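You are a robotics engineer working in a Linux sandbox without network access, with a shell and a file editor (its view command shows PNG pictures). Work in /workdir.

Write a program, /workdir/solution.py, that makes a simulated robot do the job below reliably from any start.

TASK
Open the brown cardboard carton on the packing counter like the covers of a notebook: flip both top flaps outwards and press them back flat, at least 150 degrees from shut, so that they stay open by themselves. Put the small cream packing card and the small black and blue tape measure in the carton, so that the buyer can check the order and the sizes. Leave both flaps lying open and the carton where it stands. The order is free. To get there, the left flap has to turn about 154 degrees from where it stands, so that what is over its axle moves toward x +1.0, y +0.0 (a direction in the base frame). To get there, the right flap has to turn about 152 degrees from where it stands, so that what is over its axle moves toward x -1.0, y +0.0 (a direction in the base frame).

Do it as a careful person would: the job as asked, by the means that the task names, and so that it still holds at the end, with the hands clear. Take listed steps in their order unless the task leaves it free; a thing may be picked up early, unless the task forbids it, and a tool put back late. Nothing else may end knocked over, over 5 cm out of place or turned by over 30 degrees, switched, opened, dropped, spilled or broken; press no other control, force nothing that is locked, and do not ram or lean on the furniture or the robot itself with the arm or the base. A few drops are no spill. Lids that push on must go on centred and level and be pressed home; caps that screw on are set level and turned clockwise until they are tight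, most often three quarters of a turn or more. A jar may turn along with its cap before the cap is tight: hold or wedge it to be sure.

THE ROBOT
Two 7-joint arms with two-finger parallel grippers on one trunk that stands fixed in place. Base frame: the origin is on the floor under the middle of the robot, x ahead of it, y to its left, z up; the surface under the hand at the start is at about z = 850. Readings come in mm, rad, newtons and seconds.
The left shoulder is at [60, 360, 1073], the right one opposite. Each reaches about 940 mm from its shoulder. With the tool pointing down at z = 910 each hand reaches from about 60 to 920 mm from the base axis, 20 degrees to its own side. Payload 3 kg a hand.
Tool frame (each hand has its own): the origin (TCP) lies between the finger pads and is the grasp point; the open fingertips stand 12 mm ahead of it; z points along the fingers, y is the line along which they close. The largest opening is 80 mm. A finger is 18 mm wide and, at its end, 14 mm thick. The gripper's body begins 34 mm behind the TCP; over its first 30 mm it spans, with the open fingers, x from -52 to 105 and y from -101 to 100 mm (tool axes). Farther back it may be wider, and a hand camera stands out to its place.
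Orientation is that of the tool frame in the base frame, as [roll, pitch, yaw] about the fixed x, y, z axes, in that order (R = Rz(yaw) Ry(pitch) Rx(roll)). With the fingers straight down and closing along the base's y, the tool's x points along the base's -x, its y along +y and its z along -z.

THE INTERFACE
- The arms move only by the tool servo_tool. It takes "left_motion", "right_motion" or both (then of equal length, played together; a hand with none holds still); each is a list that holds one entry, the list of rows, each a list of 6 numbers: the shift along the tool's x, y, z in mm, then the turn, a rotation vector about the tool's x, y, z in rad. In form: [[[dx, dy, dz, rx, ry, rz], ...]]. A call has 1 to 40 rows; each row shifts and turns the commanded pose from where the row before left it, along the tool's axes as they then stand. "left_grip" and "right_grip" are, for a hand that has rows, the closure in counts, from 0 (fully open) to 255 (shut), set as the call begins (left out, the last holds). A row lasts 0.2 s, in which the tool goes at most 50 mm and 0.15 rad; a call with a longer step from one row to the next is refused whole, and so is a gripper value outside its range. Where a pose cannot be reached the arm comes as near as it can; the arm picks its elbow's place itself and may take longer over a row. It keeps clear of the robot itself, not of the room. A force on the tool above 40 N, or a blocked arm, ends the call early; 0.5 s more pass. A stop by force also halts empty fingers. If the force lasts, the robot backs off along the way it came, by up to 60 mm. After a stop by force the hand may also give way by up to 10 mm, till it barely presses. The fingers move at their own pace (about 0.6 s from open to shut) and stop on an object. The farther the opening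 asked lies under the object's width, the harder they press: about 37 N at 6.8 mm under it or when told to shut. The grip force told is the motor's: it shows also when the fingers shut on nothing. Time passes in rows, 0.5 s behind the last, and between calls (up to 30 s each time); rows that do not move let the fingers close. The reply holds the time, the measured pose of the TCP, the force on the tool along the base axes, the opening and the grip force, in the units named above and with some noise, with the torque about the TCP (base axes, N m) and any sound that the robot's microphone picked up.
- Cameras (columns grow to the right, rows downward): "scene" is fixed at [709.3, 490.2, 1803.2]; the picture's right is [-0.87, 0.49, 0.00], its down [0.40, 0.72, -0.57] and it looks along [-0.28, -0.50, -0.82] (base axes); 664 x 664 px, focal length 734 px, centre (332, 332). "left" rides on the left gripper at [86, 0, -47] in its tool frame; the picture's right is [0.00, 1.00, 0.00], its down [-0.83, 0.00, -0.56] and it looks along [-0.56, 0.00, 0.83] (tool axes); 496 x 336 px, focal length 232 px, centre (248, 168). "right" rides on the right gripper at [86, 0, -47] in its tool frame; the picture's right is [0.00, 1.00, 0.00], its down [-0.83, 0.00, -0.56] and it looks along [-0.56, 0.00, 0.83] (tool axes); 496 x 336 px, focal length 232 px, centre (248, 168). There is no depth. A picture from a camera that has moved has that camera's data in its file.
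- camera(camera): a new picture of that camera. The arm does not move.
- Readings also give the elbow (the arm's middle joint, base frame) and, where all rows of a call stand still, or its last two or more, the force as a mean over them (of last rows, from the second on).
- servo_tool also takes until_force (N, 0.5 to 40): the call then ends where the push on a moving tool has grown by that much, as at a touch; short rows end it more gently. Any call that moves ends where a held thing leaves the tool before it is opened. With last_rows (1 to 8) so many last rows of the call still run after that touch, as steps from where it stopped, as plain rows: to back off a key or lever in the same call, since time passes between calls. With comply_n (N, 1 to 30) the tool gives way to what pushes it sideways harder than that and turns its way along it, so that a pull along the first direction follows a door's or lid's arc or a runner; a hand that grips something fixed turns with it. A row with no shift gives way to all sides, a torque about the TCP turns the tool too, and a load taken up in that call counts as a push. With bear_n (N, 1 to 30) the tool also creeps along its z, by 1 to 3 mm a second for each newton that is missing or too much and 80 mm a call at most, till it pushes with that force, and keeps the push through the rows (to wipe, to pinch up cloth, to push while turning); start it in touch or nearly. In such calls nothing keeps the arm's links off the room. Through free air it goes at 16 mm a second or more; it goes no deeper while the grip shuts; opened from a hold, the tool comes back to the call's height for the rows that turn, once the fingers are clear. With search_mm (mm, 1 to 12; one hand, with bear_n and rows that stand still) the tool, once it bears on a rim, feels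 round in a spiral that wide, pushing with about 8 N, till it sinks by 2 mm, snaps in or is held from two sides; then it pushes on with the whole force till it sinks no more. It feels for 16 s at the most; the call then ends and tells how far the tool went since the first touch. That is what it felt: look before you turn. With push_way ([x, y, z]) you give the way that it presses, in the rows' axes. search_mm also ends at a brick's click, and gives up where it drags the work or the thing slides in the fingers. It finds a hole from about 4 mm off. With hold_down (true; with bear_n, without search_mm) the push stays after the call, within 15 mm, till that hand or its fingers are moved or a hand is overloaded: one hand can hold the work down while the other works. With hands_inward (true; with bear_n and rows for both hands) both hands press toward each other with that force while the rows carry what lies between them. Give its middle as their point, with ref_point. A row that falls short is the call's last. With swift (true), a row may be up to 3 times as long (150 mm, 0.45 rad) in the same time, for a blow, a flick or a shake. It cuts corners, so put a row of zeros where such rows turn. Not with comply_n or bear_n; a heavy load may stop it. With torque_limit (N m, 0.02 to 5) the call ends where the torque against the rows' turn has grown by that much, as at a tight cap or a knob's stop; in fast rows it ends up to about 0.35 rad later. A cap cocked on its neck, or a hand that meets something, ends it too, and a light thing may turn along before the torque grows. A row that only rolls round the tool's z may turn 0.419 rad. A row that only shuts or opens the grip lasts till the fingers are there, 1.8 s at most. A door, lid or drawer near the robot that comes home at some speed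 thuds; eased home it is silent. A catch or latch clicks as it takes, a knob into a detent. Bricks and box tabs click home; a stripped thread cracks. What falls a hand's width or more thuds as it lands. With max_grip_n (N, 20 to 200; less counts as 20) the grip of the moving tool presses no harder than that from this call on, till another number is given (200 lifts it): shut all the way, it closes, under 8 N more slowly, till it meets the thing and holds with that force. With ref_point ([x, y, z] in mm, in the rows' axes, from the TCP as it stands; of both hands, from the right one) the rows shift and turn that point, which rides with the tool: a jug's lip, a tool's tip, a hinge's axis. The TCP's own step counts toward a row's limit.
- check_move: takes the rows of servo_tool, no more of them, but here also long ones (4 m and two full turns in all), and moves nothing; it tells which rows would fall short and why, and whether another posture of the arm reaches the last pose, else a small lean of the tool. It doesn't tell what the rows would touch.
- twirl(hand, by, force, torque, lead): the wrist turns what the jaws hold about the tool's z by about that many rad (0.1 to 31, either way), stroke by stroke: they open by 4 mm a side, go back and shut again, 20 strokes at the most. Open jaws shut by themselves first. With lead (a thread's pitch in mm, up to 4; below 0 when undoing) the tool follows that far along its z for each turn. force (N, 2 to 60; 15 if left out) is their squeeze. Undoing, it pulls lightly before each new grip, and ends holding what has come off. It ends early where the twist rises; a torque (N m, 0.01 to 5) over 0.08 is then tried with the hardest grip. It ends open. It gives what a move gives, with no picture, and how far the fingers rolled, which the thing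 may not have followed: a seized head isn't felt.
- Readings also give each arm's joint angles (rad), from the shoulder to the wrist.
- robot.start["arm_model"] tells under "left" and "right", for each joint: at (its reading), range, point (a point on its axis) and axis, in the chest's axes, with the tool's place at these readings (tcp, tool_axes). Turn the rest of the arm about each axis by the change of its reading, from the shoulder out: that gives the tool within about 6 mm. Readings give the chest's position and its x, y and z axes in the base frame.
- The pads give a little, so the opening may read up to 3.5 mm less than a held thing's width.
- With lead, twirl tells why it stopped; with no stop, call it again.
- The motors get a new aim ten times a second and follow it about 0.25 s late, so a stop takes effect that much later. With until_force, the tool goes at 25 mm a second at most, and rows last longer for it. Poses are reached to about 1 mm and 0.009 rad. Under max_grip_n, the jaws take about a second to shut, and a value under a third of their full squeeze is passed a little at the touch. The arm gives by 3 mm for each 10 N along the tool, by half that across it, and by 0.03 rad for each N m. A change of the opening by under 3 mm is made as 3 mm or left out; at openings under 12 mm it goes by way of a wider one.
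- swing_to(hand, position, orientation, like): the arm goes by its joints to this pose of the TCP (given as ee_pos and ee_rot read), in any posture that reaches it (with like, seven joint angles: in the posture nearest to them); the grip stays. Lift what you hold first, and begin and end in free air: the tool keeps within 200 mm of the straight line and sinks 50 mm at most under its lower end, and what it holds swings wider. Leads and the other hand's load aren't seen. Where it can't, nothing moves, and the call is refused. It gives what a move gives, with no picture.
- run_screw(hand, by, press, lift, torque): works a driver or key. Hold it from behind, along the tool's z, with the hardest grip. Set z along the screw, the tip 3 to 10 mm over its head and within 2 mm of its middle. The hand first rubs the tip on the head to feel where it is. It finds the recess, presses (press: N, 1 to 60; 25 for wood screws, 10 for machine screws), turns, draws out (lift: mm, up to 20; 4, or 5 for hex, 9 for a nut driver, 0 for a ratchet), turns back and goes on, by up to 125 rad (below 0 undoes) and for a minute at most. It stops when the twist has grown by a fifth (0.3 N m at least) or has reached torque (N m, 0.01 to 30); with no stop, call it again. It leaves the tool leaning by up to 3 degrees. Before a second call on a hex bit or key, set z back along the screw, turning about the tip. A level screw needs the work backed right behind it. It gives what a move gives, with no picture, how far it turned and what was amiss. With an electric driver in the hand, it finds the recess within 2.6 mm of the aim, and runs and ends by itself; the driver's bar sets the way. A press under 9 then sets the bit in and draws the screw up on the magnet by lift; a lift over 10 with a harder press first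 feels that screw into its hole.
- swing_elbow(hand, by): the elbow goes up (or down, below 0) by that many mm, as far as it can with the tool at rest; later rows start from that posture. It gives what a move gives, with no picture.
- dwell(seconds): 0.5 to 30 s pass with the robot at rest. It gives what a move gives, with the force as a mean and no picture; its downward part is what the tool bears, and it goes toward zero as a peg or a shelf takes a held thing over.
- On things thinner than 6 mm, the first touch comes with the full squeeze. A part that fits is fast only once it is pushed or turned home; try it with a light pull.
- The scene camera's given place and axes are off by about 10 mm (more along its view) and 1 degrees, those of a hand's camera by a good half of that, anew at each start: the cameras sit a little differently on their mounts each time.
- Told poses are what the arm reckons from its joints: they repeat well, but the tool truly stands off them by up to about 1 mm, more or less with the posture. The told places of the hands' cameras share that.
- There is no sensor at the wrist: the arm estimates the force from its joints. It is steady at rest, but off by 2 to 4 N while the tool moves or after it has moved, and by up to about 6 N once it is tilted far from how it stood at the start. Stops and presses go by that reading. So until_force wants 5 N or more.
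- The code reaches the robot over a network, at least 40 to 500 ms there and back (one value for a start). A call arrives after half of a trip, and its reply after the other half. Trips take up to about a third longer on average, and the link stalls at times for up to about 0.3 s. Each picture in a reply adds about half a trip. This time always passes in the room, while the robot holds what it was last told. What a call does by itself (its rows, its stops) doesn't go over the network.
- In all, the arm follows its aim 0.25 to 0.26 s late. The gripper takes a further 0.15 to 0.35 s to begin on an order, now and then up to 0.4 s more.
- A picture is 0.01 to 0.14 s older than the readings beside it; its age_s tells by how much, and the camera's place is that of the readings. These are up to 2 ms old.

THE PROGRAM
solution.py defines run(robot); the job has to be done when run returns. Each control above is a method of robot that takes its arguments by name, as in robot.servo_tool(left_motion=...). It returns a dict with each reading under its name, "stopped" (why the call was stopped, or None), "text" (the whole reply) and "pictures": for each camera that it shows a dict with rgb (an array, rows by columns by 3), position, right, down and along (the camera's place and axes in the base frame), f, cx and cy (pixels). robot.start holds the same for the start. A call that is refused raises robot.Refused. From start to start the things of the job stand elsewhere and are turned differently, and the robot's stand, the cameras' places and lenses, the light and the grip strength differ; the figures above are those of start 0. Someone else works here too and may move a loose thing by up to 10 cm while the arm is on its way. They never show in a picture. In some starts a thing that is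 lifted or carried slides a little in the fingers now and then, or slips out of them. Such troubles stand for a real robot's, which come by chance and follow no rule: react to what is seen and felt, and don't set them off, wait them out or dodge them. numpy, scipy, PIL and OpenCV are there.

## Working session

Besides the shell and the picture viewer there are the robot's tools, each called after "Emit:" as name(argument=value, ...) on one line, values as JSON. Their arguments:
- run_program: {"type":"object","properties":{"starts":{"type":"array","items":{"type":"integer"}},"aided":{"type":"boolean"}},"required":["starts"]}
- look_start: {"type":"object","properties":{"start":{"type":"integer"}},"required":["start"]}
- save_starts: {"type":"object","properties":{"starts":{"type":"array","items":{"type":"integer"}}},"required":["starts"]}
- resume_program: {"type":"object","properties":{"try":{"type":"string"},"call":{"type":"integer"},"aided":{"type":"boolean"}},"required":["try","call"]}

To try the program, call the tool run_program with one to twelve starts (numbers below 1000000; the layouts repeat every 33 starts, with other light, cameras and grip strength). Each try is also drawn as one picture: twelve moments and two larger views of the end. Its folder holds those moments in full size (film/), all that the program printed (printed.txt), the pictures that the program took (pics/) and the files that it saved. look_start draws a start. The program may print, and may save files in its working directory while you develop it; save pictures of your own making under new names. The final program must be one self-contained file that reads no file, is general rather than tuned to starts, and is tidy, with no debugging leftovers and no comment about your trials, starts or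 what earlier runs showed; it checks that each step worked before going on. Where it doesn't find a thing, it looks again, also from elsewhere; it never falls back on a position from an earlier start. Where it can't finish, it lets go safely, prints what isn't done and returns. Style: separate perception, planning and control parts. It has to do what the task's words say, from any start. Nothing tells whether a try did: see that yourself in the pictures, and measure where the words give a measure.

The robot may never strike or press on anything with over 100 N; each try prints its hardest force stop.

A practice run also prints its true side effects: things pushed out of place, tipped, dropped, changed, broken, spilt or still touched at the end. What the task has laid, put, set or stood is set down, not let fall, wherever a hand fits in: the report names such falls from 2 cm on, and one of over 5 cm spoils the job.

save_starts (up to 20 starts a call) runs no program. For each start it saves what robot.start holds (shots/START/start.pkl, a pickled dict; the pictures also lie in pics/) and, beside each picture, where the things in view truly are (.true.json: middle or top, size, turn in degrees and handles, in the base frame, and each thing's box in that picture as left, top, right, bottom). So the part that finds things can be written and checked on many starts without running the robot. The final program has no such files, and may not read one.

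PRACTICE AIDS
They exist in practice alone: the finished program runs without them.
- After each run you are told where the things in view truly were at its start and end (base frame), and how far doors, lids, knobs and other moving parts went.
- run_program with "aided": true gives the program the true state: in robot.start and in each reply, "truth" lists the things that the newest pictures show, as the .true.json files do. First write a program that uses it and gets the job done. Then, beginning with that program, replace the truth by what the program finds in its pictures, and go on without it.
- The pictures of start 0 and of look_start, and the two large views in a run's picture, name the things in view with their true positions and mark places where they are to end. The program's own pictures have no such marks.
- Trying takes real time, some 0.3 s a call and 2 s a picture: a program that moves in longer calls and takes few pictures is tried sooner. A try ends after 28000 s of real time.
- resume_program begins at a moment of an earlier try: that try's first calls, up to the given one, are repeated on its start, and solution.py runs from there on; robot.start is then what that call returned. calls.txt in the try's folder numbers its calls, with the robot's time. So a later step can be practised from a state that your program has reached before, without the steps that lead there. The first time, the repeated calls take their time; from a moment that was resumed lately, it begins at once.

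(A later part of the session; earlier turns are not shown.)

```bash
cd /workdir; cat dev/src/40_job.py
```

```text
# ======================================================================================
# The job
# ======================================================================================

TRIES = 4           # of a step, before the other steps get their turn; it gets as many again after them
SEARCHES = 12       # rounds of pictures, in all, for things that have got out of sight
SAME_PLACE = 9.0    # mm


class Job:
    def __init__(self, robot):
        self.arms, self.scene, self.tries = Arms(robot), None, Counter()
        self.doubted = []           # places where a look from close by has missed a thing
        self.tape_set_down = False

    def do(self):
        self.survey()
        while steps := [step for step in self.steps_left() if self.tries[step[0]] < 2 * TRIES]:
            name, action = min(steps, key=lambda step: self.tries[step[0]] // TRIES)
            self.tries[name] += 1
            try:
                action()
            except Setback as setback:
                print(f"{name}: {setback}")
            self.stand_back()
            self.take_stock()
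            if "carton" in self.scene.unseen:
                raise Setback("the carton is not in sight")

    def steps_left(self):
        """What is still to do, in the order to do it: names and actions."""
        scene, carton = self.scene, self.scene.carton
        tape_out = not (scene.packed("tape") and self.tape_set_down)
        sides = [side for side in (1, -1) if carton.angle(side) < FLAP_OPEN]
        first = [side for side in sides if carton.angle(side) > deg(30)]
        if sides and not first:
            first = list(flaps_before_tape(scene, sides)) if tape_out and scene.known("tape") else sides[:1]
        steps = [(f"open the {'far' if side > 0 else 'near'} flap", partial(self.open_flap, side))
                 for side in first + [side for side in sides if side not in first]]
        if tape_out:
            steps.insert(len(first), ("put the tape measure in", self.put_tape))
        if sides and scene.bottle_goal and np.linalg.norm(scene.bottle.middle - scene.bottle_goal.middle) > SAME_PLACE:
            steps.insert(0, ("stand the bottle aside", self.shift_bottle))
        if not scene.packed("card"):
            on_flap = scene.known("card") and scene.card.level == SHIRTS
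            steps.append(("wipe the card in", self.wipe_card) if on_flap else ("put the card in", self.put_card))
        return steps

    # ---- Looking

    def views_from(self, stations):
        views = []
        for goals in stations:
            self.arms.move_both(goals)
            views += [self.arms.look(hand) for hand in goals]
        return views

    def survey(self):
        views = [self.arms.view(hand, self.arms.state) for hand in HANDS] + self.views_from([first_poses()])
        for number in range(3):
            patches = brown_patches(views)
            middle = np.mean([self.arms.pose(hand).position for hand in HANDS], axis=0) + 150 * AHEAD
            views = views[:4] + self.views_from(survey_poses(*(patches[0] if patches else middle)[:2], number))
            self.arms.lenses = calibrate(views)
            counter, carton = find_counter(views), find_carton(views)
            if counter and carton:
                scene = self.scene = Scene(*counter, carton, self.arms.shoulders, {"tape", "card", "bottle"})
                self.recognise(views, sorted(scene.unseen))
                self.search()
                scene.unseen.discard("bottle")
                scene.clutter = columns_under(foreign(find_clutter(views, *counter), scene))
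                scene.marks = foreign(find_marks([view.without(carton.hulls()) for view in views], *counter), scene)
                scene.bottle_goal = bottle_goal(scene)
                return
        raise Setback("the carton and the counter were not found")

    def recognise(self, views, names):
        for name in names:
            if thing := FINDERS[name](views, self.scene, getattr(self.scene, name)):
                setattr(self.scene, name, thing)
                self.scene.unseen.discard(name)

    def search(self):
        """Look from other places, as long as a thing is unseen."""
        scene = self.scene
        for _ in range(3):
            if scene.unseen and self.tries["search"] < SEARCHES:
                self.tries["search"] += 1
                names, number = [name for name in FINDERS if name in scene.unseen], self.tries["search"] % 3
                guesses = [thing.middle for name in names if (thing := getattr(scene, name))]
                stations = [spot_pose(guess, scene.carton.y, number) for guess in guesses]
                self.recognise(self.views_from(stations + survey_poses(scene.carton.x, scene.carton.y, number)), names)

    def take_stock(self):
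        self.scene.unseen.add("carton")
        self.recognise([self.arms.look(hand) for hand in HANDS], FINDERS)
        self.search()

    def see(self, hand, name, tolerance=np.inf):
        """What this hand's camera shows of a thing, which has to be within a tolerance of its known place.

        From close by it may be hidden. So where it is missed, but then seen again from afar, that holds.
        """
        known = getattr(self.scene, name)
        seen = FINDERS[name]([self.arms.look(hand)], self.scene, known)
        if seen and np.linalg.norm(seen.middle - known.middle) < tolerance:
            return seen
        if any(np.linalg.norm(place - known.middle) < SAME_PLACE for place in self.doubted):
            return known
        self.doubted.append(known.middle)
        self.scene.unseen.add(name)
        raise Setback(f"the {name} is not where it was")

    # ---- Getting about

    def choose(self, plans, load=None):
        """The best of these plans that the arm can follow, and the way to its start."""
        arms = self.arms
        for plan in ranked(self.scene, plans, {hand: arms.pose(hand) for hand in HANDS})[:30]:
            opening = plan.opening if load is None else arms.opening(plan.hand)
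            for route in routes(self.scene, arms.pose(plan.hand), plan.start, opening, load):
                if arms.can_follow(plan.hand, route + plan.path[1:]):
                    return plan, route
        raise Setback("there is no room for the hand, or no arm reaches")

    def approach(self, name, plans):
        """Go to the start of the best plan and look from there, till what is seen leaves the plan as it is."""
        if name in self.scene.unseen:
            raise Setback(f"the {name} is not in sight")
        plan, route = self.choose(plans())
        for _ in range(4):
            hand = plan.hand
            self.arms.move(hand, route, opening=plan.opening)
            setattr(self.scene, name, self.see(hand, name))
            plan, route = self.choose(plan for plan in plans() if plan.hand == hand)
            if self.arms.pose(hand).distance(plan.start) < 25:
                break
        self.arms.move(hand, route, SLOW, plan.opening)
        return plan

    def carry(self, plans, load):
        """Take a load to above the best of these places that the arm does get to; gives that plan."""
        plans = list(plans)
        for _ in range(3):
            place, route = self.choose(plans, load)
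            try:
                self.arms.move(place.hand, route, 30.0)
                return place
            except Lost:
                raise
            except Setback as setback:
                print(f"carry: {setback}")
                plans = [plan for plan in plans if plan.start.distance(place.start) > 60]
        raise Setback("no place in the carton was reached")

    def stand_back(self):
        """Take both hands up and aside, to where they watch the carton."""
        arms = self.arms
        for hand, goal in watch_poses(self.scene.carton.x, self.scene.carton.y).items():
            for _ in range(3):
                if arms.pose(hand).distance(goal) < 40:
                    break
                try:
                    if arms.pose(hand).position[2] < 1000:
                        self.back_out(hand)
                    ways = routes(self.scene, arms.pose(hand), goal, arms.opening(hand))
                    route = next((way for way in ways if arms.can_follow(hand, way)), None)
                    if route:
                        arms.move(hand, route)
                    else:
                        arms.move(hand, [arms.pose(hand).shifted(max(0, 1200 - arms.pose(hand).position[2]) * UP)])
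                        arms.swing(hand, goal)
                except Setback as setback:
                    print(f"stand back: {setback}")
            if arms.opening(hand) > 5:
                arms.grip(hand, SHUT)

    def back_out(self, hand):
        pose = self.arms.pose(hand)
        clear = pose.shifted(-20 * pose.axes[:, 2])
        self.arms.move(hand, [clear, clear.shifted(60 * UP)], SLOW)

    @contextmanager
    def gripping(self, pick):
        """Shut the fingers; if what follows goes wrong, set their load down where it was taken from."""
        arms, hand, origin = self.arms, pick.hand, self.arms.pose(pick.hand)
        try:
            arms.grip(hand, SHUT)
            yield
        except Lost:
            raise
        except Setback:
            if arms.pose(hand).distance(origin) > 6:
                above = origin.shifted(60 * UP)
                arms.move(hand, next(routes(self.scene, arms.pose(hand), above, WIDE), [above]))
                arms.move(hand, [origin.shifted(20 * UP)], SLOW)
                arms.set_down(hand, origin)
            arms.grip(hand, pick.opening)
            raise

    # ---- The steps

    def shift_bottle(self):
        plan = self.approach("bottle", partial(bottle_moves, self.scene))
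        arms, hand = self.arms, plan.hand
        _, grasp, over, (down,), away = plan.legs
        arms.move(hand, grasp, SLOW, until_force=GUARD)
        self.see(hand, "bottle", SAME_PLACE)
        self.scene.guess("bottle", plan.goal)
        try:
            arms.grip(hand, SHUT)
            if arms.opening(hand) < CAP_RADIUS:
                raise Lost("the bottle is not in the fingers")
            arms.move(hand, over, 3.0)
            arms.set_down(hand, down)
        finally:
            arms.grip(hand, WIDE)
        arms.move(hand, away, SLOW)
        self.recognise([arms.look(hand)], ["bottle"])

    def open_flap(self, side):
        plan = self.approach("carton", partial(flap_plans, self.scene, side))
        _, near, dip, hook, swing, flat, away = plan.legs
        arms, hand = self.arms, plan.hand
        arms.move(hand, near)
        arms.move(hand, dip, GENTLE, until_force=GUARD)
        arms.move(hand, hook, GENTLE)
        arms.move(hand, swing, 18.0)
        arms.move(hand, flat, GENTLE)
        self.scene.guess("carton", self.scene.carton.with_angle(side, FLAP_FLAT))
        arms.move(hand, away)

    def put_tape(self):
        scene, arms = self.scene, self.arms
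        if max(scene.carton.angle(-1), scene.carton.angle(1)) < deg(120):
            raise Setback("the carton is shut")
        pick = self.approach("tape", partial(tape_picks, scene))
        hand, tape, grasp = pick.hand, scene.tape, pick.legs[1][0]
        arms.move(hand, [grasp], SLOW, until_force=GUARD)
        self.see(hand, "tape", SAME_PLACE)
        scene.guess("tape", tape)
        with self.gripping(pick):
            self.check_tape(hand)
            arms.move(hand, [grasp.shifted(12 * UP), pick.start], SLOW)
            place = self.carry(tape_places(scene, pick, tape), grasp.local(tape.hull()))
            arms.move(hand, [place.legs[1][0].shifted(20 * UP)], SLOW)
            self.check_tape(hand)
            scene.guess("tape", place.goal)
            arms.set_down(hand, place.legs[1][0])
            self.check_tape(hand)
        arms.grip(hand, pick.opening)
        self.tape_set_down = True
        arms.move(hand, place.legs[2], SLOW)

    def check_tape(self, hand):
        if self.arms.opening(hand) < TAPE_THICKNESS - 10:
            raise Lost("the tape measure is not in the fingers")

    def put_card(self):
        scene, arms = self.scene, self.arms
        if min(scene.carton.angle(-1), scene.carton.angle(1)) < deg(120):
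            raise Setback("the carton is not open")
        pick = self.slide_card()
        hand, (card, skew) = pick.hand, pick.goal
        _, under, lift, away = pick.legs
        scene.guess("card", card)
        arms.move(hand, under, 8.0, until_force=GUARD)
        arms.move(hand, lift, GENTLE)
        with self.gripping(pick):
            arms.move(hand, away[:1], SLOW)
            if find_card([arms.look(hand)], scene, card):
                raise Lost("the card still lies on the counter")
            arms.move(hand, away[1:], 25.0)
            for _ in range(3):
                held = self.inspect_card(hand, skew)
                place = self.carry(card_places(scene, hand, held, np.sign(skew)), held)
                if not arms.feel(hand, place.legs[1], SLOW, until_force=GUARD):
                    break
                arms.move(hand, place.legs[0], SLOW)
        scene.guess("card", place.goal)
        arms.grip(hand, AJAR)
        arms.move(hand, place.legs[2], SLOW)
        self.recognise([arms.look(hand)], ["card"])

    def inspect_card(self, hand, skew):
        """Show the card, which may have slid in the fingers, to the other hand; gives its corners in the tool frame."""
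        arms, other, scooped = self.arms, OTHER[hand], scooped_card(skew)
        self.carry(card_shows(self.scene, hand, skew), scooped)
        view, = self.views_from([{other: watch_pose_on(other, self.scene.carton, arms.pose(hand).position)}])
        held = find_held_card(view, arms.pose(hand))
        return scooped if held is None else held

    def wipe_card(self):
        wipe = self.approach("card", partial(card_wipes, self.scene))
        arms, hand = self.arms, wipe.hand
        _, (touch,), slide, away = wipe.legs
        arms.move(hand, [touch.shifted(15 * UP)], 25.0)
        arms.move(hand, [touch], GENTLE)
        self.scene.guess("card", wipe.goal)
        arms.drag(hand, touch, slide, 6.0)
        arms.move(hand, away, 25.0)

    def slide_card(self):
        """Slide the card till it overhangs the counter's edge; gives the plan to scoop it up, begun."""
        scene, arms = self.scene, self.arms
        if not scene.known("card"):
            raise Setback("the card is not in sight")
        station, _ = self.choose(card_stations(scene))
        hand, goal = station.hand, station.goal[0]
        for _ in range(8):
            card = scene.card
            if -3 < card.x - goal.x < 4 and abs(card.y - goal.y) < 10 and abs(card.yaw) < deg(5):
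                pick, route = self.choose(card_scoops(scene, card, [hand]))
                arms.move(hand, route, opening=WIDE)
                self.see(hand, "card", SAME_PLACE)
                return pick
            stroke = self.approach("card", partial(card_strokes, scene, goal, hand))
            _, (touch,), slide, away = stroke.legs
            arms.move(hand, [touch.shifted(15 * UP)], 25.0)
            arms.move(hand, [touch], GENTLE)
            self.see(hand, "card", SAME_PLACE)
            scene.guess("card", stroke.goal)
            arms.drag(hand, touch, slide, 7.0)
            arms.move(hand, [slide[-1].shifted(6 * UP)] + away, 25.0)
            self.recognise([arms.look(hand)], ["card"])
            if not scene.known("card"):
                break
        raise Setback("the card did not come to the edge")


def run(robot):
    job = Job(robot)
    try:
        job.do()
    except Setback as setback:
        print(f"Stopped: {setback}")
    left = [name for name, _ in job.steps_left()] if job.scene else ["all of the job"]
    print("Not done: " + ", ".join(left) if left else "Done.")
```

```bash
cd /workdir; cat dev/src/30_control.py; cat dev/debug.py
```

```text
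# ======================================================================================
# Control
# ======================================================================================

FAST, SLOW, GENTLE = 40.0, 15.0, 5.0    # mm a row
GUARD = 12.0                            # N; a push that ends a move near things


def rows_along(path, step, angle):
    poses = path[:1] + in_steps(path, step, angle)
    return [[float(value) for value in (*a.local(b.position), *a.turn_to(b))] for a, b in zip(poses, poses[1:])]


def grip_counts(opening):
    return int(round(255 * (1 - opening / WIDE)))


class Arms:
    """The two arms and their cameras."""

    def __init__(self, robot):
        self.robot, self.state = robot, robot.start
        self.lenses = {hand: Lens() for hand in HANDS}
        chest = np.array(robot.start["chest position"])
        self.shoulders = {hand: chest + robot.start["arm_model"][hand]["point"][0] for hand in HANDS}

    def pose(self, hand):
        return Pose(np.array(self.state[hand + "_ee_pos"], float),
                    Rotation.from_euler("xyz", self.state[hand + "_ee_rot"]).as_matrix())

    def opening(self, hand):
        return float(self.state[hand + "_gripper_width"])

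    def view(self, hand, reply):
        return View(reply["pictures"][hand], hand, self.opening(hand), self.lenses[hand])

    def look(self, hand):
        return self.view(hand, self.robot.camera(camera=hand))

    def can_follow(self, hand, path):
        rows = rows_along([self.pose(hand)] + path, 1000.0, 2.0)
        try:
            return "would fall short" not in self.robot.check_move(**{hand + "_motion": [rows]})["text"]
        except self.robot.Refused:
            return False

    def servo(self, **arguments):
        """One call of the servo; gives why it was stopped, or None."""
        try:
            self.state = self.robot.servo_tool(**arguments)
        except self.robot.Refused as refusal:
            raise Setback(f"a move was refused: {refusal}") from refusal
        if "left the tool" in (self.state["stopped"] or ""):
            raise Lost("it has slipped out of the fingers")
        return self.state["stopped"]

    def feel(self, hand, path, step, opening=None, **options):
        """Follow a path as far as the tool gets; gives why it was stopped, or None."""
        rows = rows_along([self.pose(hand)] + path, step, 0.13)
        if opening is not None:
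            options[hand + "_grip"] = grip_counts(opening)
        for first in range(0, len(rows), 40):
            stopped = self.servo(**{hand + "_motion": [rows[first:first + 40]]}, **options)
            if stopped:
                return stopped
        return None

    def move(self, hand, path, step=FAST, opening=None, **options):
        stopped = self.feel(hand, path, step, opening, **options)
        if stopped or self.pose(hand).distance(path[-1]) > 15:
            raise Setback(stopped or f"the {hand} hand fell short")

    def move_both(self, goals):
        """Take both hands, with shut fingers, straight to poses in free air, as near as they get."""
        rows = {hand: rows_along([self.pose(hand), goal], FAST, 0.13)[:40] for hand, goal in goals.items()}
        count = max(len(part) for part in rows.values())
        self.servo(**{hand + "_motion": [part + [[0.0] * 6] * (count - len(part))] for hand, part in rows.items()},
                   **{hand + "_grip": grip_counts(SHUT) for hand in goals})

    def swing(self, hand, goal):
        try:
            self.state = self.robot.swing_to(hand=hand, position=goal.position.tolist(),
                                             orientation=Rotation.from_matrix(goal.axes).as_euler("xyz").tolist())
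        except self.robot.Refused as refusal:
            raise Setback(f"a swing was refused: {refusal}") from refusal

    def grip(self, hand, opening):
        self.servo(**{hand + "_motion": [[[0.0] * 6] * 3], hand + "_grip": grip_counts(opening)})

    def drag(self, hand, start, path, force):
        """From `start`, just above a surface: press down on it, and keep pressing along a path."""
        push = {"bear_n": force, "push_way": (-UP @ start.axes).tolist()}
        stopped = self.servo(**{hand + "_motion": [[[0.0] * 6] * 6]}, **push)
        sunk = (self.pose(hand).position - start.position) * UP
        if stopped or abs(sunk[2]) > 12:
            raise Setback(stopped or "the fingers did not bear on the card")
        self.move(hand, [pose.shifted(sunk) for pose in path], 8.0, **push)

    def set_down(self, hand, goal):
        """Lower what the hand holds till it touches, which is expected at `goal`, a little below."""
        for _ in range(4):
            before = self.pose(hand).position[2]
            self.feel(hand, [goal.shifted(-6 * UP)], 2.0, until_force=6)
            height = self.pose(hand).position[2]
            if height < goal.position[2] + 2 or height > before - 1.5:
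                return




# ---- dev only
import time as _time, os as _os
np.set_printoptions(precision=1, suppress=True, linewidth=200)
_LOG=open('log.txt','w'); _TR={}; _N=Counter()
def _log(*a): print(*a,file=_LOG,flush=True)
class _Robot:
    def __init__(s,r): s.r=r; s.start=r.start; s.Refused=r.Refused; s.note(r.start); s.t=0
    def note(s,rep):
        t=rep.get('truth')
        if t:
            for x in (t.get('things',t) if isinstance(t,dict) else t): _TR[x['name']]=x
    def __getattr__(s,name):
        def call(**k):
            _N['all']+=1; rep=getattr(s.r,name)(**k); s.note(rep); _N[name]+=1
            if name=='check_move':
                if 'fall short' in rep['text']: _log('      check',rep['text'].split('(',1)[-1][:90].replace('\n',' '))
            elif name!='camera':
                hs=[h for h in HANDS if h+'_motion' in k or k.get('hand')==h]
                if len(hs)==1:
                    h=hs[0]; _log('      #%d %5.1f %s'%(_N['all'],rep['time'],h[0]),len(k.get(h+'_motion',[[]])[0]),np.array(rep[h+'_ee_pos']),'F',rep[h+'_ft_force'],'w',rep[h+'_gripper_width'],'q',np.array(rep[h+'_joint angles']),'ez',rep[h+'_elbow'][2],(rep['stopped'] or '')[:110],*[x for x in rep if 'sound' in x and rep[x]])
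            return rep
        return call
def _T(k):
    r=[t for n,t in _TR.items() if k in n]; return r[0] if r else None
import pickle as _pk, dataclasses as _dc
_REC=[]
_view=Arms.view
def _v(self,hand,reply):
    v=_view(self,hand,reply); v.tag=(_N['camera'],hand,self.opening(hand)); v.arms=self; return v
Arms.view=_v
def _plain(x):
    if _dc.is_dataclass(x): return (type(x).__name__,{f.name:_plain(getattr(x,f.name)) for f in _dc.fields(x)})
    return x
def _rec(name,views,a,r):
    _REC.append(dict(fn=name,views=[v.tag+tuple(v.arms.lenses[v.hand]) for v in views],args=[_plain(x) for x in a],res=_plain(r),truth=copy.deepcopy(_TR)))
def _wrap(name):
    f=globals()[name]
    def g(views,*a):
        t0=_time.time(); r=f(views,*a); s=''; _rec(name,views,a,r)
        if r and name=='find_carton':
            s=np.array([r.x,r.y,*np.degrees([r.yaw,r.plus_angle,r.minus_angle])]); t=_T('carton')
            if t: s=f"{s} err {np.array([r.x-t['centre'][0],r.y-t['centre'][1],np.degrees(folded(r.yaw-deg(t['yaw'])))])} true {_T('left flap')['now']} {_T('right flap')['now']}"
        elif r and name=='find_bottle':
            t=_T('water bottle'); s=f"{r.middle[:2]} true {t and (t['centre'],t['tilt'])}"
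        elif r:
            t=_T('packing card' if name=='find_card' else 'tape measure'); s=f"{r.middle} {np.degrees(r.yaw):.0f} {getattr(r,'upright','')}"
            if t: s+=f" err {np.array([*(r.middle-t['centre']),np.degrees(folded(r.yaw-deg(t['yaw']+90*(name=='find_card'))))])}"
        _log('   ','[%d]'%(len(_REC)-1),name,len(views),s or None,'%.1fs'%(_time.time()-t0)); return r
    globals()[name]=g
for _n in ('find_carton','find_card','find_tape','find_bottle'): _wrap(_n)
FINDERS.update(tape=find_tape,card=find_card,carton=find_carton,bottle=find_bottle)
_fh=find_held_card
def find_held_card(view,pose):
    r=_fh(view,pose); held=scooped_card(1); k=_T('packing card')
    _REC.append(dict(fn='find_held_card',views=[view.tag+tuple(view.arms.lenses[view.hand])],args=[tuple(pose),held],res=r,truth=copy.deepcopy(_TR)))
    f=lambda h:(pose.placed(h).mean(0),np.round(pose.placed(h)[:,2].min(),1))
    _log('    [%d] held'%(len(_REC)-1),'seen',*(f(r) if r is not None else [None]),'true',k and (k['centre'],k['foot_top_z'][0])); return r
_choose=Job.choose
def _c(self,plans,load=None):
    t0=_time.time(); p,r=_choose(self,plans,load); _log('    plan',p.hand,p.start.position,'z',np.round(p.start.axes[:,2],2).tolist(),'cost %.0f room %.0f open %.0f'%(p.cost,p.room,p.opening),'%.1fs'%(_time.time()-t0)); return p,r
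Job.choose=_c
for _n in ('open_flap','put_tape','put_card','wipe_card','take_stock','shift_bottle'):
    def _mk(n,f):
        def g(self,*a):
            _log(n,*a)
            try: return f(self,*a)
            except Setback as e: _log('  SETBACK',e); raise
        return g
    setattr(Job,_n,_mk(_n,getattr(Job,_n)))
_grip=Arms.grip
def _g(self,hand,opening):
    def show(tag):
        rep=self.robot.r.camera(camera='scene'); self.robot.note(rep); _N['camera']+=1; k=_T('packing card'); _log('    card',tag,k['centre'],k['tilt'],k['foot_top_z'])
    card=opening==AJAR and _TR and self.opening(hand)<5
    if card: show('before')
    _grip(self,hand,opening)
    if card: show('after')
Arms.grip=_g
_mv=Arms.move
def _m(self,hand,path,step=FAST,*a,**k):
    if _TR and len(path)==1 and step==SLOW and 8<self.opening(hand)<16:
        for p in path:
            _mv(self,hand,[p],step,*a,**k); rep=self.robot.r.camera(camera='scene'); self.robot.note(rep); _N['camera']+=1; c=_T('packing card'); _log('    card out',c['centre'],c['tilt'],c['foot_top_z'])
    else: _mv(self,hand,path,step,*a,**k)
Arms.move=_m
_run=run
def run(robot):
    t0=_time.time()
    try: _run(_Robot(robot))
    finally: _pk.dump(_REC,open('rec.pkl','wb'))
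    _log('END',dict(_N),'%.0fs'%(_time.time()-t0))
```

```bash
cd /workdir; cat dev/src/20_plan.py
```

```text
# ======================================================================================
# Planning
# ======================================================================================

WRIST_REACH = (205.0, 715.0)    # how near to its shoulder, and how far from it, an arm takes its wrist
WRIST_BEHIND, WRIST_ASIDE = 210.0, 88.0     # of the TCP and of the tool's axis
HOOK_LEAN, SWING_LEAN = deg(20), deg(45)    # of the fingers, as they hook a flap and as they swing it
BOTTLE_SHIFT = 44.0             # at the most, so that it still stands in its place
OVERHANG = 31.0                 # of the card, over the counter's edge
SCOOP_SKEWS = deg([30, 40, 46, 50, -30, -40, -46])
SCOOP_TILT = deg(35)
SCOOP_DEPTH, HELD_DEPTH = 12.0, 8.0     # of the TCP beyond the card's edge: aimed at, and once it is gripped
SCOOP_OFFSET = 26.0             # of the TCP from the card's middle, toward the wrist
STAND_PLACE, STAND_TILT, STAND_GAP = 155.0, deg(85), 2.0    # as the card is let go: along the carton, and over its floor
WIPE_BEYOND = 8.0               # how far within a flap's hinge a card that lies on it is drawn


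class Plan(NamedTuple):
    """Legs of poses for one hand. The first leg is the one pose where it waits, clear of everything."""
    hand: str
    legs: list
    opening: float
    cost: float
    room: float
    goal: object = None

    @property
    def start(self):
        return self.legs[0][0]

    @property
    def path(self):
        return [pose for leg in self.legs for pose in leg]


def leaning(way, lean):
    """Tool axes with the camera toward `way` and the fingers pointing down and, by `lean`, that way too."""
    return frame(way * np.sin(lean) - UP * np.cos(lean), way)


def tool_pose(point, axes, tool_point):
    """The pose that puts this point of the tool at that point of the room."""
    return Pose(point - axes @ np.array(tool_point, float), axes)


def camera_pose(position, target, yaw):
    """The pose from which the hand's camera looks at a spot of the counter, the picture's top toward `yaw`."""
    position = np.array(position, float)
    along = unit(at_height(target, TOP) - position)
    return tool_pose(position, frame(along, np.cross(-heading(yaw), along)) @ CAMERA_AXES.T, CAMERA_PLACE)


def watch_poses(x, y):
    """Where the hands wait, out of each other's way, and see a carton that stands at x, y."""
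    return {hand: camera_pose((min(x - 130, 480), y + side * 370, 1340), (x + 30, y + side * 60), deg(180 - side * 55))
            for hand, side in zip(HANDS, (1, -1))}


def watch_pose_on(hand, carton, point):
    """The pose that turns a waiting hand's camera to a point over the carton."""
    eye = watch_poses(carton.x, carton.y)[hand].placed(CAMERA_PLACE)
    target = eye + (point - eye) * (eye[2] - TOP) / (eye[2] - point[2])
    return camera_pose(eye, target, deg(125 if hand == "left" else 235))


def first_poses():
    return {"left": camera_pose((400, 170, 1340), (600, 140), np.pi),
            "right": camera_pose((400, -360, 1330), (560, -290), np.pi)}


def survey_poses(x, y, number):
    """Pairs of poses that show the whole counter round a carton at x, y; each number gives other ones."""
    shift = number * np.array([-20.0, 45.0 * (-1) ** number, -10.0])
    table = (((530, 110, 120, 150, 155), (530, -430, 40, -370, 210)),
             ((540, 380, 120, 260, 205), (540, -150, 110, -170, 165)),
             ((380, 330, 60, 260, 175), (380, -170, 60, -120, 195)))
    return [{hand: camera_pose(np.array([place_x, y + place_y, 1325]) + shift, (x + aim_x, y + aim_y), deg(yaw))
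             for hand, (place_x, place_y, aim_x, aim_y, yaw) in zip(HANDS, row)} for row in table] + [watch_poses(x, y)]


def spot_pose(spot, middle_y, number):
    """A pose for the hand on its side that shows a spot amid the picture; each number gives another one."""
    place = np.array([np.clip(spot[0], 400, 520), spot[1], 1290]) + 80 * heading(number * deg(120))
    return {"left" if spot[1] > middle_y else "right": camera_pose(place, spot, np.pi)}


def hand_boxes(opening):
    """The hand as boxes in its tool frame, each as its low and its high corner: the body, and the fingers."""
    body = [((-20, -100, -100), (20, 100, -34)), ((-32, -60, -110), (32, 60, -65)),
            ((-54, -17, -89), (-20, 17, -53)), ((20, -10, -90), (76, 10, -62)), ((76, -15, -85), (113, 15, -45)),
            ((-78, 12, -168), (-12, 78, -102)), ((-45, -45, -160), (45, 45, -100)), ((-55, -55, -310), (55, 55, -160))]
    finger = np.array([((-9, 0, -6), (9, 15, TIP)), ((-9, 3, -14), (9, 21, -6)), ((-11, 8, -34), (11, 26, -14))])
    finger = finger + [0, opening / 2, 0]
    return np.array(body, float), np.concatenate([finger, np.sort(finger * [1, -1, 1], axis=1)])


@cache
def hand_corners(opening):
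    return np.array([list(itertools.product(*box.T)) for box in np.concatenate(hand_boxes(opening))])


def obstacles(scene, carton=True, tape=True, bottle=True):
    parts = [scene.clutter]
    if bottle and scene.bottle:
        parts.append(scene.bottle.points())
    if carton:
        parts.append(scene.carton.points())
    if tape and scene.known("tape"):
        parts.append(scene.tape.hull())
    return np.concatenate(parts)


def clearance(scene, points, path, opening, load=None):
    """The least distance along a path, up to 40 mm, of the hand and its load from the points and the furniture."""
    body, fingers = hand_boxes(opening)
    boxes = np.concatenate([body, fingers] + ([[(load.min(0), load.max(0))]] if load is not None else []))
    corners = np.concatenate([list(itertools.product(*box.T)) for box in body])
    least = 40.0
    for pose in path[:1] + in_steps(path, 25.0, 0.2):
        local = pose.local(points)
        local = local[np.all((local > boxes[:, 0].min(0) - least) & (local < boxes[:, 1].max(0) + least), axis=1)]
        gaps = np.maximum(boxes[:, :1] - local, local - boxes[:, 1:])
        distances = np.linalg.norm(np.maximum(gaps, 0), axis=2) + np.minimum(gaps.max(2), 0)
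        x, _, z = (pose.position + corners @ pose.axes.T).T
        counter = np.maximum(scene.edge - x, z - TOP)
        handles = np.maximum(scene.edge - HANDLE_DEPTH - x, z - HANDLE_TOP)
        least = min(distances.min(initial=least), counter.min(), handles.min(), scene.wall - x.max())
        if least < 0:
            break
    return least


def arch(start, goal, least_height, long_way):
    """The way from one pose to another that crosses at this height at least, turning the short or the long way."""
    begin, end = (at_height(pose.position, max(pose.position[2], least_height)) for pose in (start, goal))
    twist = start.turn_to(goal)
    roll = -np.sign(twist[2]) * 2 * np.pi * long_way * UP
    return [Pose(begin + part * (end - begin), start.axes @ turn(part * twist) @ turn(part * roll))
            for part in np.linspace(0, 1, 5)] + [goal]


def routes(scene, start, goal, opening, load=None):
    """The lowest ways to a pose that clear whatever lies between."""
    if start.distance(goal) < 40:
        yield [goal]
        return
    points = obstacles(scene)
    needed = min(25.0, *(clearance(scene, points, [pose], opening, load) - 2 for pose in (start, goal)))
    for long_way in (False, True):
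        for rise in (0, 40, 90, 150, 220, 300):
            route = arch(start, goal, min(start.position[2], goal.position[2]) + rise, long_way)
            if clearance(scene, points, [start] + route, opening, load) >= needed:
                yield route
                break


def wrist_distance(pose, shoulder):
    x, y, z = pose.local(shoulder)
    return np.hypot(z + WRIST_BEHIND, np.hypot(x, y) - WRIST_ASIDE)


def twist_from_rest(pose, shoulder):
    """About how far the last joint stands from the middle of its range, for a tool that points down."""
    return abs(yaw_between(turn(np.pi / 4 * UP) @ (pose.position - shoulder), -pose.axes[:, 0]))


def price(scene, plan):
    """A plan's own cost, raised for an arm near the end of its reach and for little room."""
    if plan.room <= 0:
        return np.inf
    reach = [wrist_distance(pose, scene.shoulders[plan.hand]) for pose in plan.path]
    beyond = max(WRIST_REACH[0] - min(reach), max(reach) - WRIST_REACH[1])
    strain = 1.5 * max(0, beyond + 40) + 20 * max(0, beyond)
    return plan.cost + strain + 3 * max(0, 20 - plan.room) + 30 * max(0, 6 - plan.room)


def best_price(scene, plans):
    return min([3000.0] + [price(scene, plan) for plan in plans])


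def ranked(scene, plans, hands_at):
    """The plans that leave room for the hand, the most promising first."""
    return sorted((plan for plan in plans if plan.room > 0),
                  key=lambda plan: price(scene, plan) + 0.05 * hands_at[plan.hand].distance(plan.start))


def bottle_goal(scene):
    """A place close by where the bottle is out of the flaps' way, or as nearly so as can be; None if it may stay."""
    bottle, points = scene.bottle, obstacles(scene, carton=False, bottle=False)

    def cost(place):
        gap = scene.carton.sweep_gap(place.middle) - BOTTLE_RADIUS
        room = np.linalg.norm((points - place.middle)[:, :2], axis=1).min(initial=scene.wall - place.x) - BOTTLE_RADIUS
        return 3 * max(0, 10 - gap) + 6 * max(0, -gap) + 3 * max(0, 8 - room) + np.linalg.norm(place.middle - bottle.middle)

    if not bottle or scene.carton.sweep_gap(bottle.middle) > BOTTLE_RADIUS:
        return None
    return min((Bottle(*(bottle.middle + shift * heading(yaw))[:2])
                for shift in np.linspace(12, BOTTLE_SHIFT, 12) for yaw in deg(np.arange(0, 360, 10))), key=cost)


def bottle_moves(scene):
    """Take the bottle by its cap from the front, lift it just clear of the counter, and stand it at its goal."""
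    bottle, goal, points = scene.bottle, scene.bottle_goal, obstacles(scene, bottle=False)
    for hand, swing, lean in itertools.product(HANDS, deg([0, 25, -25]), deg([60, 45, 75])):
        way = heading(yaw_between(AHEAD, bottle.middle - scene.shoulders[hand]) + swing)
        grasp = Pose(bottle.middle, leaning(way, lean))
        down, back = grasp.shifted(goal.middle - bottle.middle), -70 * grasp.axes[:, 2]
        legs = [[grasp.shifted(back)], [grasp], [grasp.shifted(7 * UP), down.shifted(7 * UP)], [down], [down.shifted(back)]]
        room = clearance(scene, points, [pose for leg in legs for pose in leg], WIDE)
        yield Plan(hand, legs, WIDE, 40 * abs(swing) + 40 * abs(lean - deg(55)), room, goal)


def flap_legs(carton, side, offset):
    """Wait above a flap's free edge, dip beside it, hook under it, swing it over, press it flat, and leave.

    The poses are those of the shut fingertips' leading edge, out from the hinge and up. Once the flap
    is hooked, that edge keeps to the flap's own circle till the flap is steep enough to slide on it.
    """
    way, angle = side * carton.across, max(carton.angle(side), deg(1))

    def pose(out, up, lean):
        point = carton.point(side * HALF_WIDTH, offset, HINGE + up) + out * way
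        return tool_pose(point, leaning(way, lean), (FINGER_HALF_WIDTH, 0, TIP))

    def polar(radius, bearing):
        return np.array([-radius * np.cos(bearing), radius * np.sin(bearing)])

    if angle < deg(30):
        out, underside = polar(FLAP_WIDTH, angle) - [0, BOARD / 2]
        heel = 2 * FINGER_HALF_WIDTH * np.sin(HOOK_LEAN)
        beside_flap = carton.angle(-side) < deg(30)
        up = max(underside - 8, BOARD / 2 + heel) if beside_flap else SHIRTS - HINGE + heel
        dip, hook = (out - 9, up), (out + (underside - up) * np.tan(HOOK_LEAN) + 3, up)
    else:
        dip, hook = polar(FLAP_WIDTH + 8, angle - deg(20)), polar(80, angle - deg(20))
    radius, first = np.hypot(*hook), np.arctan2(hook[1], -hook[0])
    turned = np.array([part for part in (3, 6, 10, 15, 20, 26, *range(35, 170, 12)) if first + deg(part) < deg(153)])
    radii = np.minimum(radius, np.interp(turned, (0, 10, 25, 45, 90), (radius, radius - 0.5, radius - 4, radius - 12, 80)))
    leans = np.interp(turned, (0, 30), (HOOK_LEAN, SWING_LEAN))
    swing = [pose(*polar(r, first + deg(part)), lean) for r, part, lean in zip(radii, turned, leans)]
    down, flat = pose(*dip, HOOK_LEAN), pose(75, 29, SWING_LEAN)
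    return [[pose(dip[0], dip[1] + 125, deg(30))], [down.shifted(35 * UP)], [down], [pose(*hook, HOOK_LEAN)],
            swing, [flat], [flat.shifted(90 * UP)]]


def flap_plans(scene, side):
    points = obstacles(scene, carton=False)
    for offset in (0, -35, 35, -70, 70, -105, 105):
        legs = flap_legs(scene.carton, side, offset)
        room = clearance(scene, points, [pose for leg in legs for pose in leg], SHUT)
        for hand in HANDS:
            yield Plan(hand, legs, SHUT, 0.3 * abs(offset) + 30 * twist_from_rest(legs[0][0], scene.shoulders[hand]), room)


def tape_grasps(scene):
    """Wait above the tape measure, and come down with the fingers on both sides of it."""
    tape, points = scene.tape, obstacles(scene, tape=False)
    if tape.upright:
        grips = [(0, TAPE_THICKNESS, height, 2.0 * (height - 46)) for height in (46, 52, 58, 63)] + [(1, TAPE_LENGTH, 41, 90)]
    else:
        grips = [(0, TAPE_HEIGHT, 17, 0), (1, TAPE_LENGTH, 17, 40)]
    for (quarter, width, height, cost), half, lean in itertools.product(grips, (0, 1), deg([0, 20, -20, 35, 50])):
        axes = leaning(heading(tape.yaw + quarter * np.pi / 2 + half * np.pi), lean)
        grasp, opening = Pose(at_height(tape.middle, tape.level + height), axes), min(WIDE, width + 22)
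        legs = [[grasp.shifted(-75 * axes[:, 2])], [grasp]]
        room = clearance(scene, points, [legs[0][0], grasp], opening)
        for hand in HANDS:
            yield Plan(hand, legs, opening, cost + 60 * abs(lean) + 15 * twist_from_rest(grasp, scene.shoulders[hand]), room)


def tape_places(scene, pick, tape):
    """Stand the tape measure on the shirts in a corner of the carton, where it does not hinder what is left to do."""
    carton, points, grasp = scene.carton, obstacles(scene), pick.legs[1][0]
    for side, end in itertools.product((-1, 1), (-1, 1)):
        if carton.angle(side) < deg(120):
            continue
        plans = []
        for quarter in range(4):
            depth = (TAPE_THICKNESS if tape.upright else TAPE_HEIGHT, TAPE_LENGTH)[quarter % 2]
            x, y, _ = carton.point(side * 56, end * (SHIRTS_HALF_LENGTH - 18 - depth / 2), 0)
            goal = replace(tape, x=x, y=y, yaw=carton.yaw + quarter * np.pi / 2, level=SHIRTS)
            down = grasp.carried(tape, goal)
            legs = [[down.shifted(45 * UP)], [down], [down.shifted(-70 * down.axes[:, 2])]]
            cost = 0.2 * grasp.distance(down) + 15 * twist_from_rest(down, scene.shoulders[pick.hand])
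            room = clearance(scene, points, [legs[0][0], down], pick.opening)
            plans.append(Plan(pick.hand, legs, pick.opening, cost, room, goal))
        after = replace(scene, tape=plans[1].goal, unseen=set())
        extra = 200 * (scene.packed("card") and scene.card.gaps(after.tape.hull()).min() < 10)
        if carton.angle(-side) < FLAP_OPEN:
            extra += best_price(after, flap_plans(after, -side))
        yield from (plan._replace(cost=plan.cost + extra) for plan in plans)


def tape_picks(scene):
    """The grasps, each dearer by what it then costs its hand to put the tape measure in."""
    grasps, lifted = list(tape_grasps(scene)), replace(scene, unseen=scene.unseen | {"tape"})
    for hand in HANDS:
        own = [grasp for grasp in grasps if grasp.hand == hand]
        extra = best_price(lifted, tape_places(lifted, min(own, key=partial(price, scene)), scene.tape))
        yield from (grasp._replace(cost=grasp.cost + extra) for grasp in own)


def flaps_before_tape(scene, sides):
    """Which of these flaps to open before the tape measure is taken, and in what order.

    An open flap may cover it on the counter; in the carton it may be in the way of opening the other.
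    """
    def total(order):
        state, cost = scene, 0.0
        for side in order:
            cost += best_price(state, flap_plans(state, side))
            state = replace(state, carton=state.carton.with_angle(side, FLAP_FLAT))
            cost += max(0, 180 - np.linalg.norm((patch(state.carton.flap(side)) - scene.tape.middle)[:, :2], axis=1).min())
        return cost + best_price(state, tape_picks(state))

    return min((order for count in range(len(sides) // 2, 3) for order in itertools.permutations(sides, count)), key=total)


def card_track(scene, goal):
    """The places through which to slide the card to its goal, and the room that it has on that way."""
    card, points = scene.card, np.concatenate([obstacles(scene), scene.marks])
    points = points[(points[:, 2] < TOP + 40) & (card.gaps(points) > 4) & (card.gaps(points) < 400)]

    def room(track):
        return min(replace(b, x=x, y=y).gaps(points).min(initial=30.0) for a, b in zip([card] + track, track)
                   for x, y in np.linspace((a.x, a.y), (b.x, b.y), 12)[1:])

    halfway = (card.x + goal.x) / 2
    tracks = [[goal], [replace(goal, x=card.x), goal], [replace(goal, x=halfway, y=card.y), goal]]
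    return max(((track, room(track)) for track in tracks), key=lambda way: min(way[1], 12))


def card_strokes(scene, goal, hand):
    """Press on the card with both fingertips, and draw it toward its goal.

    It goes over the edge only if it lies square, under fingers that are wide apart on its far part.
    The other holds are for getting it out of a tight place.
    """
    card, points = scene.card, obstacles(scene)
    goal = replace(goal, yaw=card.yaw + np.clip(goal.yaw - card.yaw, -deg(45), deg(45)))
    near_edge = replace(goal, x=max(goal.x, scene.edge + 55))
    kinds = [(WIDE, goal if abs(card.yaw) < deg(12) else near_edge, [(24, 0, 0, 0), (10, 0, 0, 28)])]
    if np.linalg.norm(card.middle - near_edge.middle) > 30 and card.x > scene.edge + 45:
        kinds.append((26.0, near_edge, [(0, aside, twist, 140 + 30 * abs(twist))
                                        for aside in (0, 30, -30) for twist in deg(np.arange(-135, 136, 45))]))
    for opening, end, holds in kinds:
        track, _ = card_track(scene, end)
        for (back, aside, twist, cost), lean in itertools.product(holds, deg([30, 15, 0, -15])):
            spot = card.middle + back * heading(card.yaw) + aside * heading(card.yaw + np.pi / 2) + 4 * UP
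            touch = tool_pose(spot, leaning(-heading(card.yaw + twist), lean), (-np.sign(lean) * FINGER_HALF_WIDTH, 0, TIP))
            slide = [touch.carried(card, place) for place in track]
            legs = [[touch.shifted(100 * UP)], [touch], slide, [slide[-1].shifted(100 * UP)]]
            room = clearance(scene, points, [legs[0][0], touch] + slide, opening)
            yield Plan(hand, legs, opening, cost + 60 * abs(lean - deg(30)), room, end)


def card_grip(yaw, tilt, skew, facing):
    """Tool axes for a card that slopes down by `tilt` toward `yaw`.

    Within its plane, the fingers point `skew` to the left of that; the camera is on their left (`facing` 1) or right.
    """
    level = frame(heading(yaw + skew), heading(yaw + skew + facing * np.pi / 2))
    return turn(tilt * heading(yaw + np.pi / 2)) @ level


def card_scoops(scene, card, hands=HANDS):
    """Bring the lower finger under the card's overhang, lift it a little, and (once gripped) take it over the counter.

    The hand comes from the side where there is no room for it between the counter and the shoulder.
    """
    points, inward, along = obstacles(scene), heading(card.yaw), heading(card.yaw + np.pi / 2)
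    slope = turn(SCOOP_TILT * along) @ inward
    for skew, (rise, far) in itertools.product(SCOOP_SKEWS, ((90, 100), (150, 70))):
        aside = -np.sign(skew) * along
        rim = card.middle - CARD_WIDTH / 2 * inward + SCOOP_OFFSET * aside
        touch = Pose(rim + WIDE / 2 * np.cross(slope, along) + SCOOP_DEPTH * slope,
                     card_grip(card.yaw, SCOOP_TILT, skew, np.sign(skew)))
        under, back = touch.shifted(-7 * UP), 15 * aside - 34 * inward
        legs = [[under.shifted(back + 70 * UP + 15 * aside)], [under.shifted(back), under], [touch.shifted(14 * UP)],
                [touch.shifted(z * UP + x * inward) for z, x in ((30, 6), (rise - 20, 30), (rise, far))]]
        room = min(clearance(scene, points, legs[0] + legs[1] + legs[2], WIDE),
                   clearance(scene, points, legs[2] + legs[3], SHUT, scooped_card(skew)))
        for hand in hands:
            yield Plan(hand, legs, WIDE, 200 * (hand == "left") + 20 * (skew < 0) + 0.3 * rise, room, (card, skew))


def card_stations(scene):
    """Places along the counter's edge to which the card can be slid, and from which it can be scooped up."""
    for shift in np.arange(-216, 217, 18):
        goal = Card(scene.edge + CARD_WIDTH / 2 - OVERHANG, scene.card.y + shift, 0.0, TOP)
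        _, room = card_track(scene, goal)
        for plan in card_scoops(scene, goal) if room > -15 else ():
            yield plan._replace(cost=plan.cost + 0.2 * abs(shift) + 3 * max(0, 15 - room) + 30 * max(0, 3 - room))


def scooped_card(skew):
    """Where the card's corners are in the tool frame, once it is scooped up."""
    middle = (CARD_WIDTH / 2 - HELD_DEPTH) * AHEAD + np.sign(skew) * SCOOP_OFFSET * LEFT
    return rectangle(middle, CARD_WIDTH / 2 * AHEAD, CARD_LENGTH / 2 * LEFT) @ card_grip(0.0, 0.0, skew, np.sign(skew))


def card_shows(scene, hand, skew):
    """Hold the card over the carton, its face toward the other hand's camera."""
    spot = scene.carton.point(-30, 0, 1060)
    for shift, swing in itertools.product((0, 50), deg([0, 20, -20])):
        position = spot - shift * unit(at_height(spot - scene.shoulders[hand], 0))
        yaw = yaw_between(AHEAD, position - scene.shoulders[hand]) + np.sign(skew) * swing
        pose = Pose(position, card_grip(yaw, SCOOP_TILT, skew, np.sign(skew)))
        room = clearance(scene, obstacles(scene), [pose], SHUT, scooped_card(skew))
        yield Plan(hand, [[pose]], SHUT, 0.2 * shift + 40 * abs(swing), room)


def card_places(scene, hand, held, facing):
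    """Stand the held card on the carton's floor, between the shirts and an end wall, and leave it leaning on that wall.

    On the soft shirts, an edge of it would dig in or spring away.
    """
    carton = scene.carton
    shirts = rectangle(carton.point(0, 0, SHIRTS), SHIRTS_HALF_WIDTH * carton.across, (SHIRTS_HALF_LENGTH - 20) * carton.along)
    points = np.concatenate([obstacles(scene), patch(shirts, 20.0)])
    for end, inward, across in itertools.product((-1, 1), (True, False), (0, -30, 30)):
        yaw = carton.yaw + end * (-1 if inward else 1) * np.pi / 2
        spot = carton.point(across, end * STAND_PLACE, 0)
        for skew in deg(np.arange(-60, 61, 4)):
            axes = card_grip(yaw, STAND_TILT, skew, facing)
            corners = held @ axes.T
            middle = corners.mean(0)
            height = middle[2] - corners[:, 2].min()
            down = Pose(at_height(spot - (middle @ carton.across) * carton.across, FLOOR + STAND_GAP - corners[:, 2].min()), axes)
            if down.position[2] < SHIRTS or height > CARD_LENGTH / 2 + 4:
                continue
            legs = [[down.shifted(110 * UP)], [down], [down.shifted(100 * UP)]]
            room = clearance(scene, points, [legs[0][0], down], SHUT)
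            cost = 2 * height + 15 * max(0, height - 49) + 60 * (not inward) + 0.3 * abs(across)
            cost += 20 * twist_from_rest(down, scene.shoulders[hand])
            yield Plan(hand, legs, AJAR, cost, room, Card(*spot[:2], carton.yaw + np.pi / 2, FLOOR))


def card_wipes(scene):
    """Press on the outermost part of a card that lies on a flap, and draw it over the hinge onto the shirts."""
    carton, card = scene.carton, scene.card
    side, face = np.sign(carton.local(card.middle)[0]), patch(card.hull(), 2.0)
    outs = side * carton.local(face)[:, 0] - HALF_WIDTH
    spot, inward = face[outs > outs.max() - 14].mean(0), -side * carton.across
    hinge = spot + max(0, side * carton.local(spot)[0] - HALF_WIDTH) * inward
    shift = (outs.max() + WIPE_BEYOND) * inward
    goal = replace(card, x=card.x + shift[0], y=card.y + shift[1])
    points = obstacles(scene, carton=False)
    for way, lean in itertools.product((inward, -inward), deg([15, 30, 45])):
        track = [tool_pose(point, leaning(way, lean), (-FINGER_HALF_WIDTH, 0, TIP))
                 for point in (carton.draped(spot) + 4 * UP, at_height(hinge, HINGE + 5), at_height(spot + shift, HINGE + 2))]
        legs = [[track[0].shifted(100 * UP)], track[:1], track[1:], [track[-1].shifted(100 * UP)]]
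        room = clearance(scene, points, [legs[0][0]] + track, SHUT)
        for hand in HANDS:
            cost = 60 * abs(lean - deg(15 if way is inward else 35)) + 30 * twist_from_rest(track[0], scene.shoulders[hand])
            yield Plan(hand, legs, SHUT, cost, room, goal)
```

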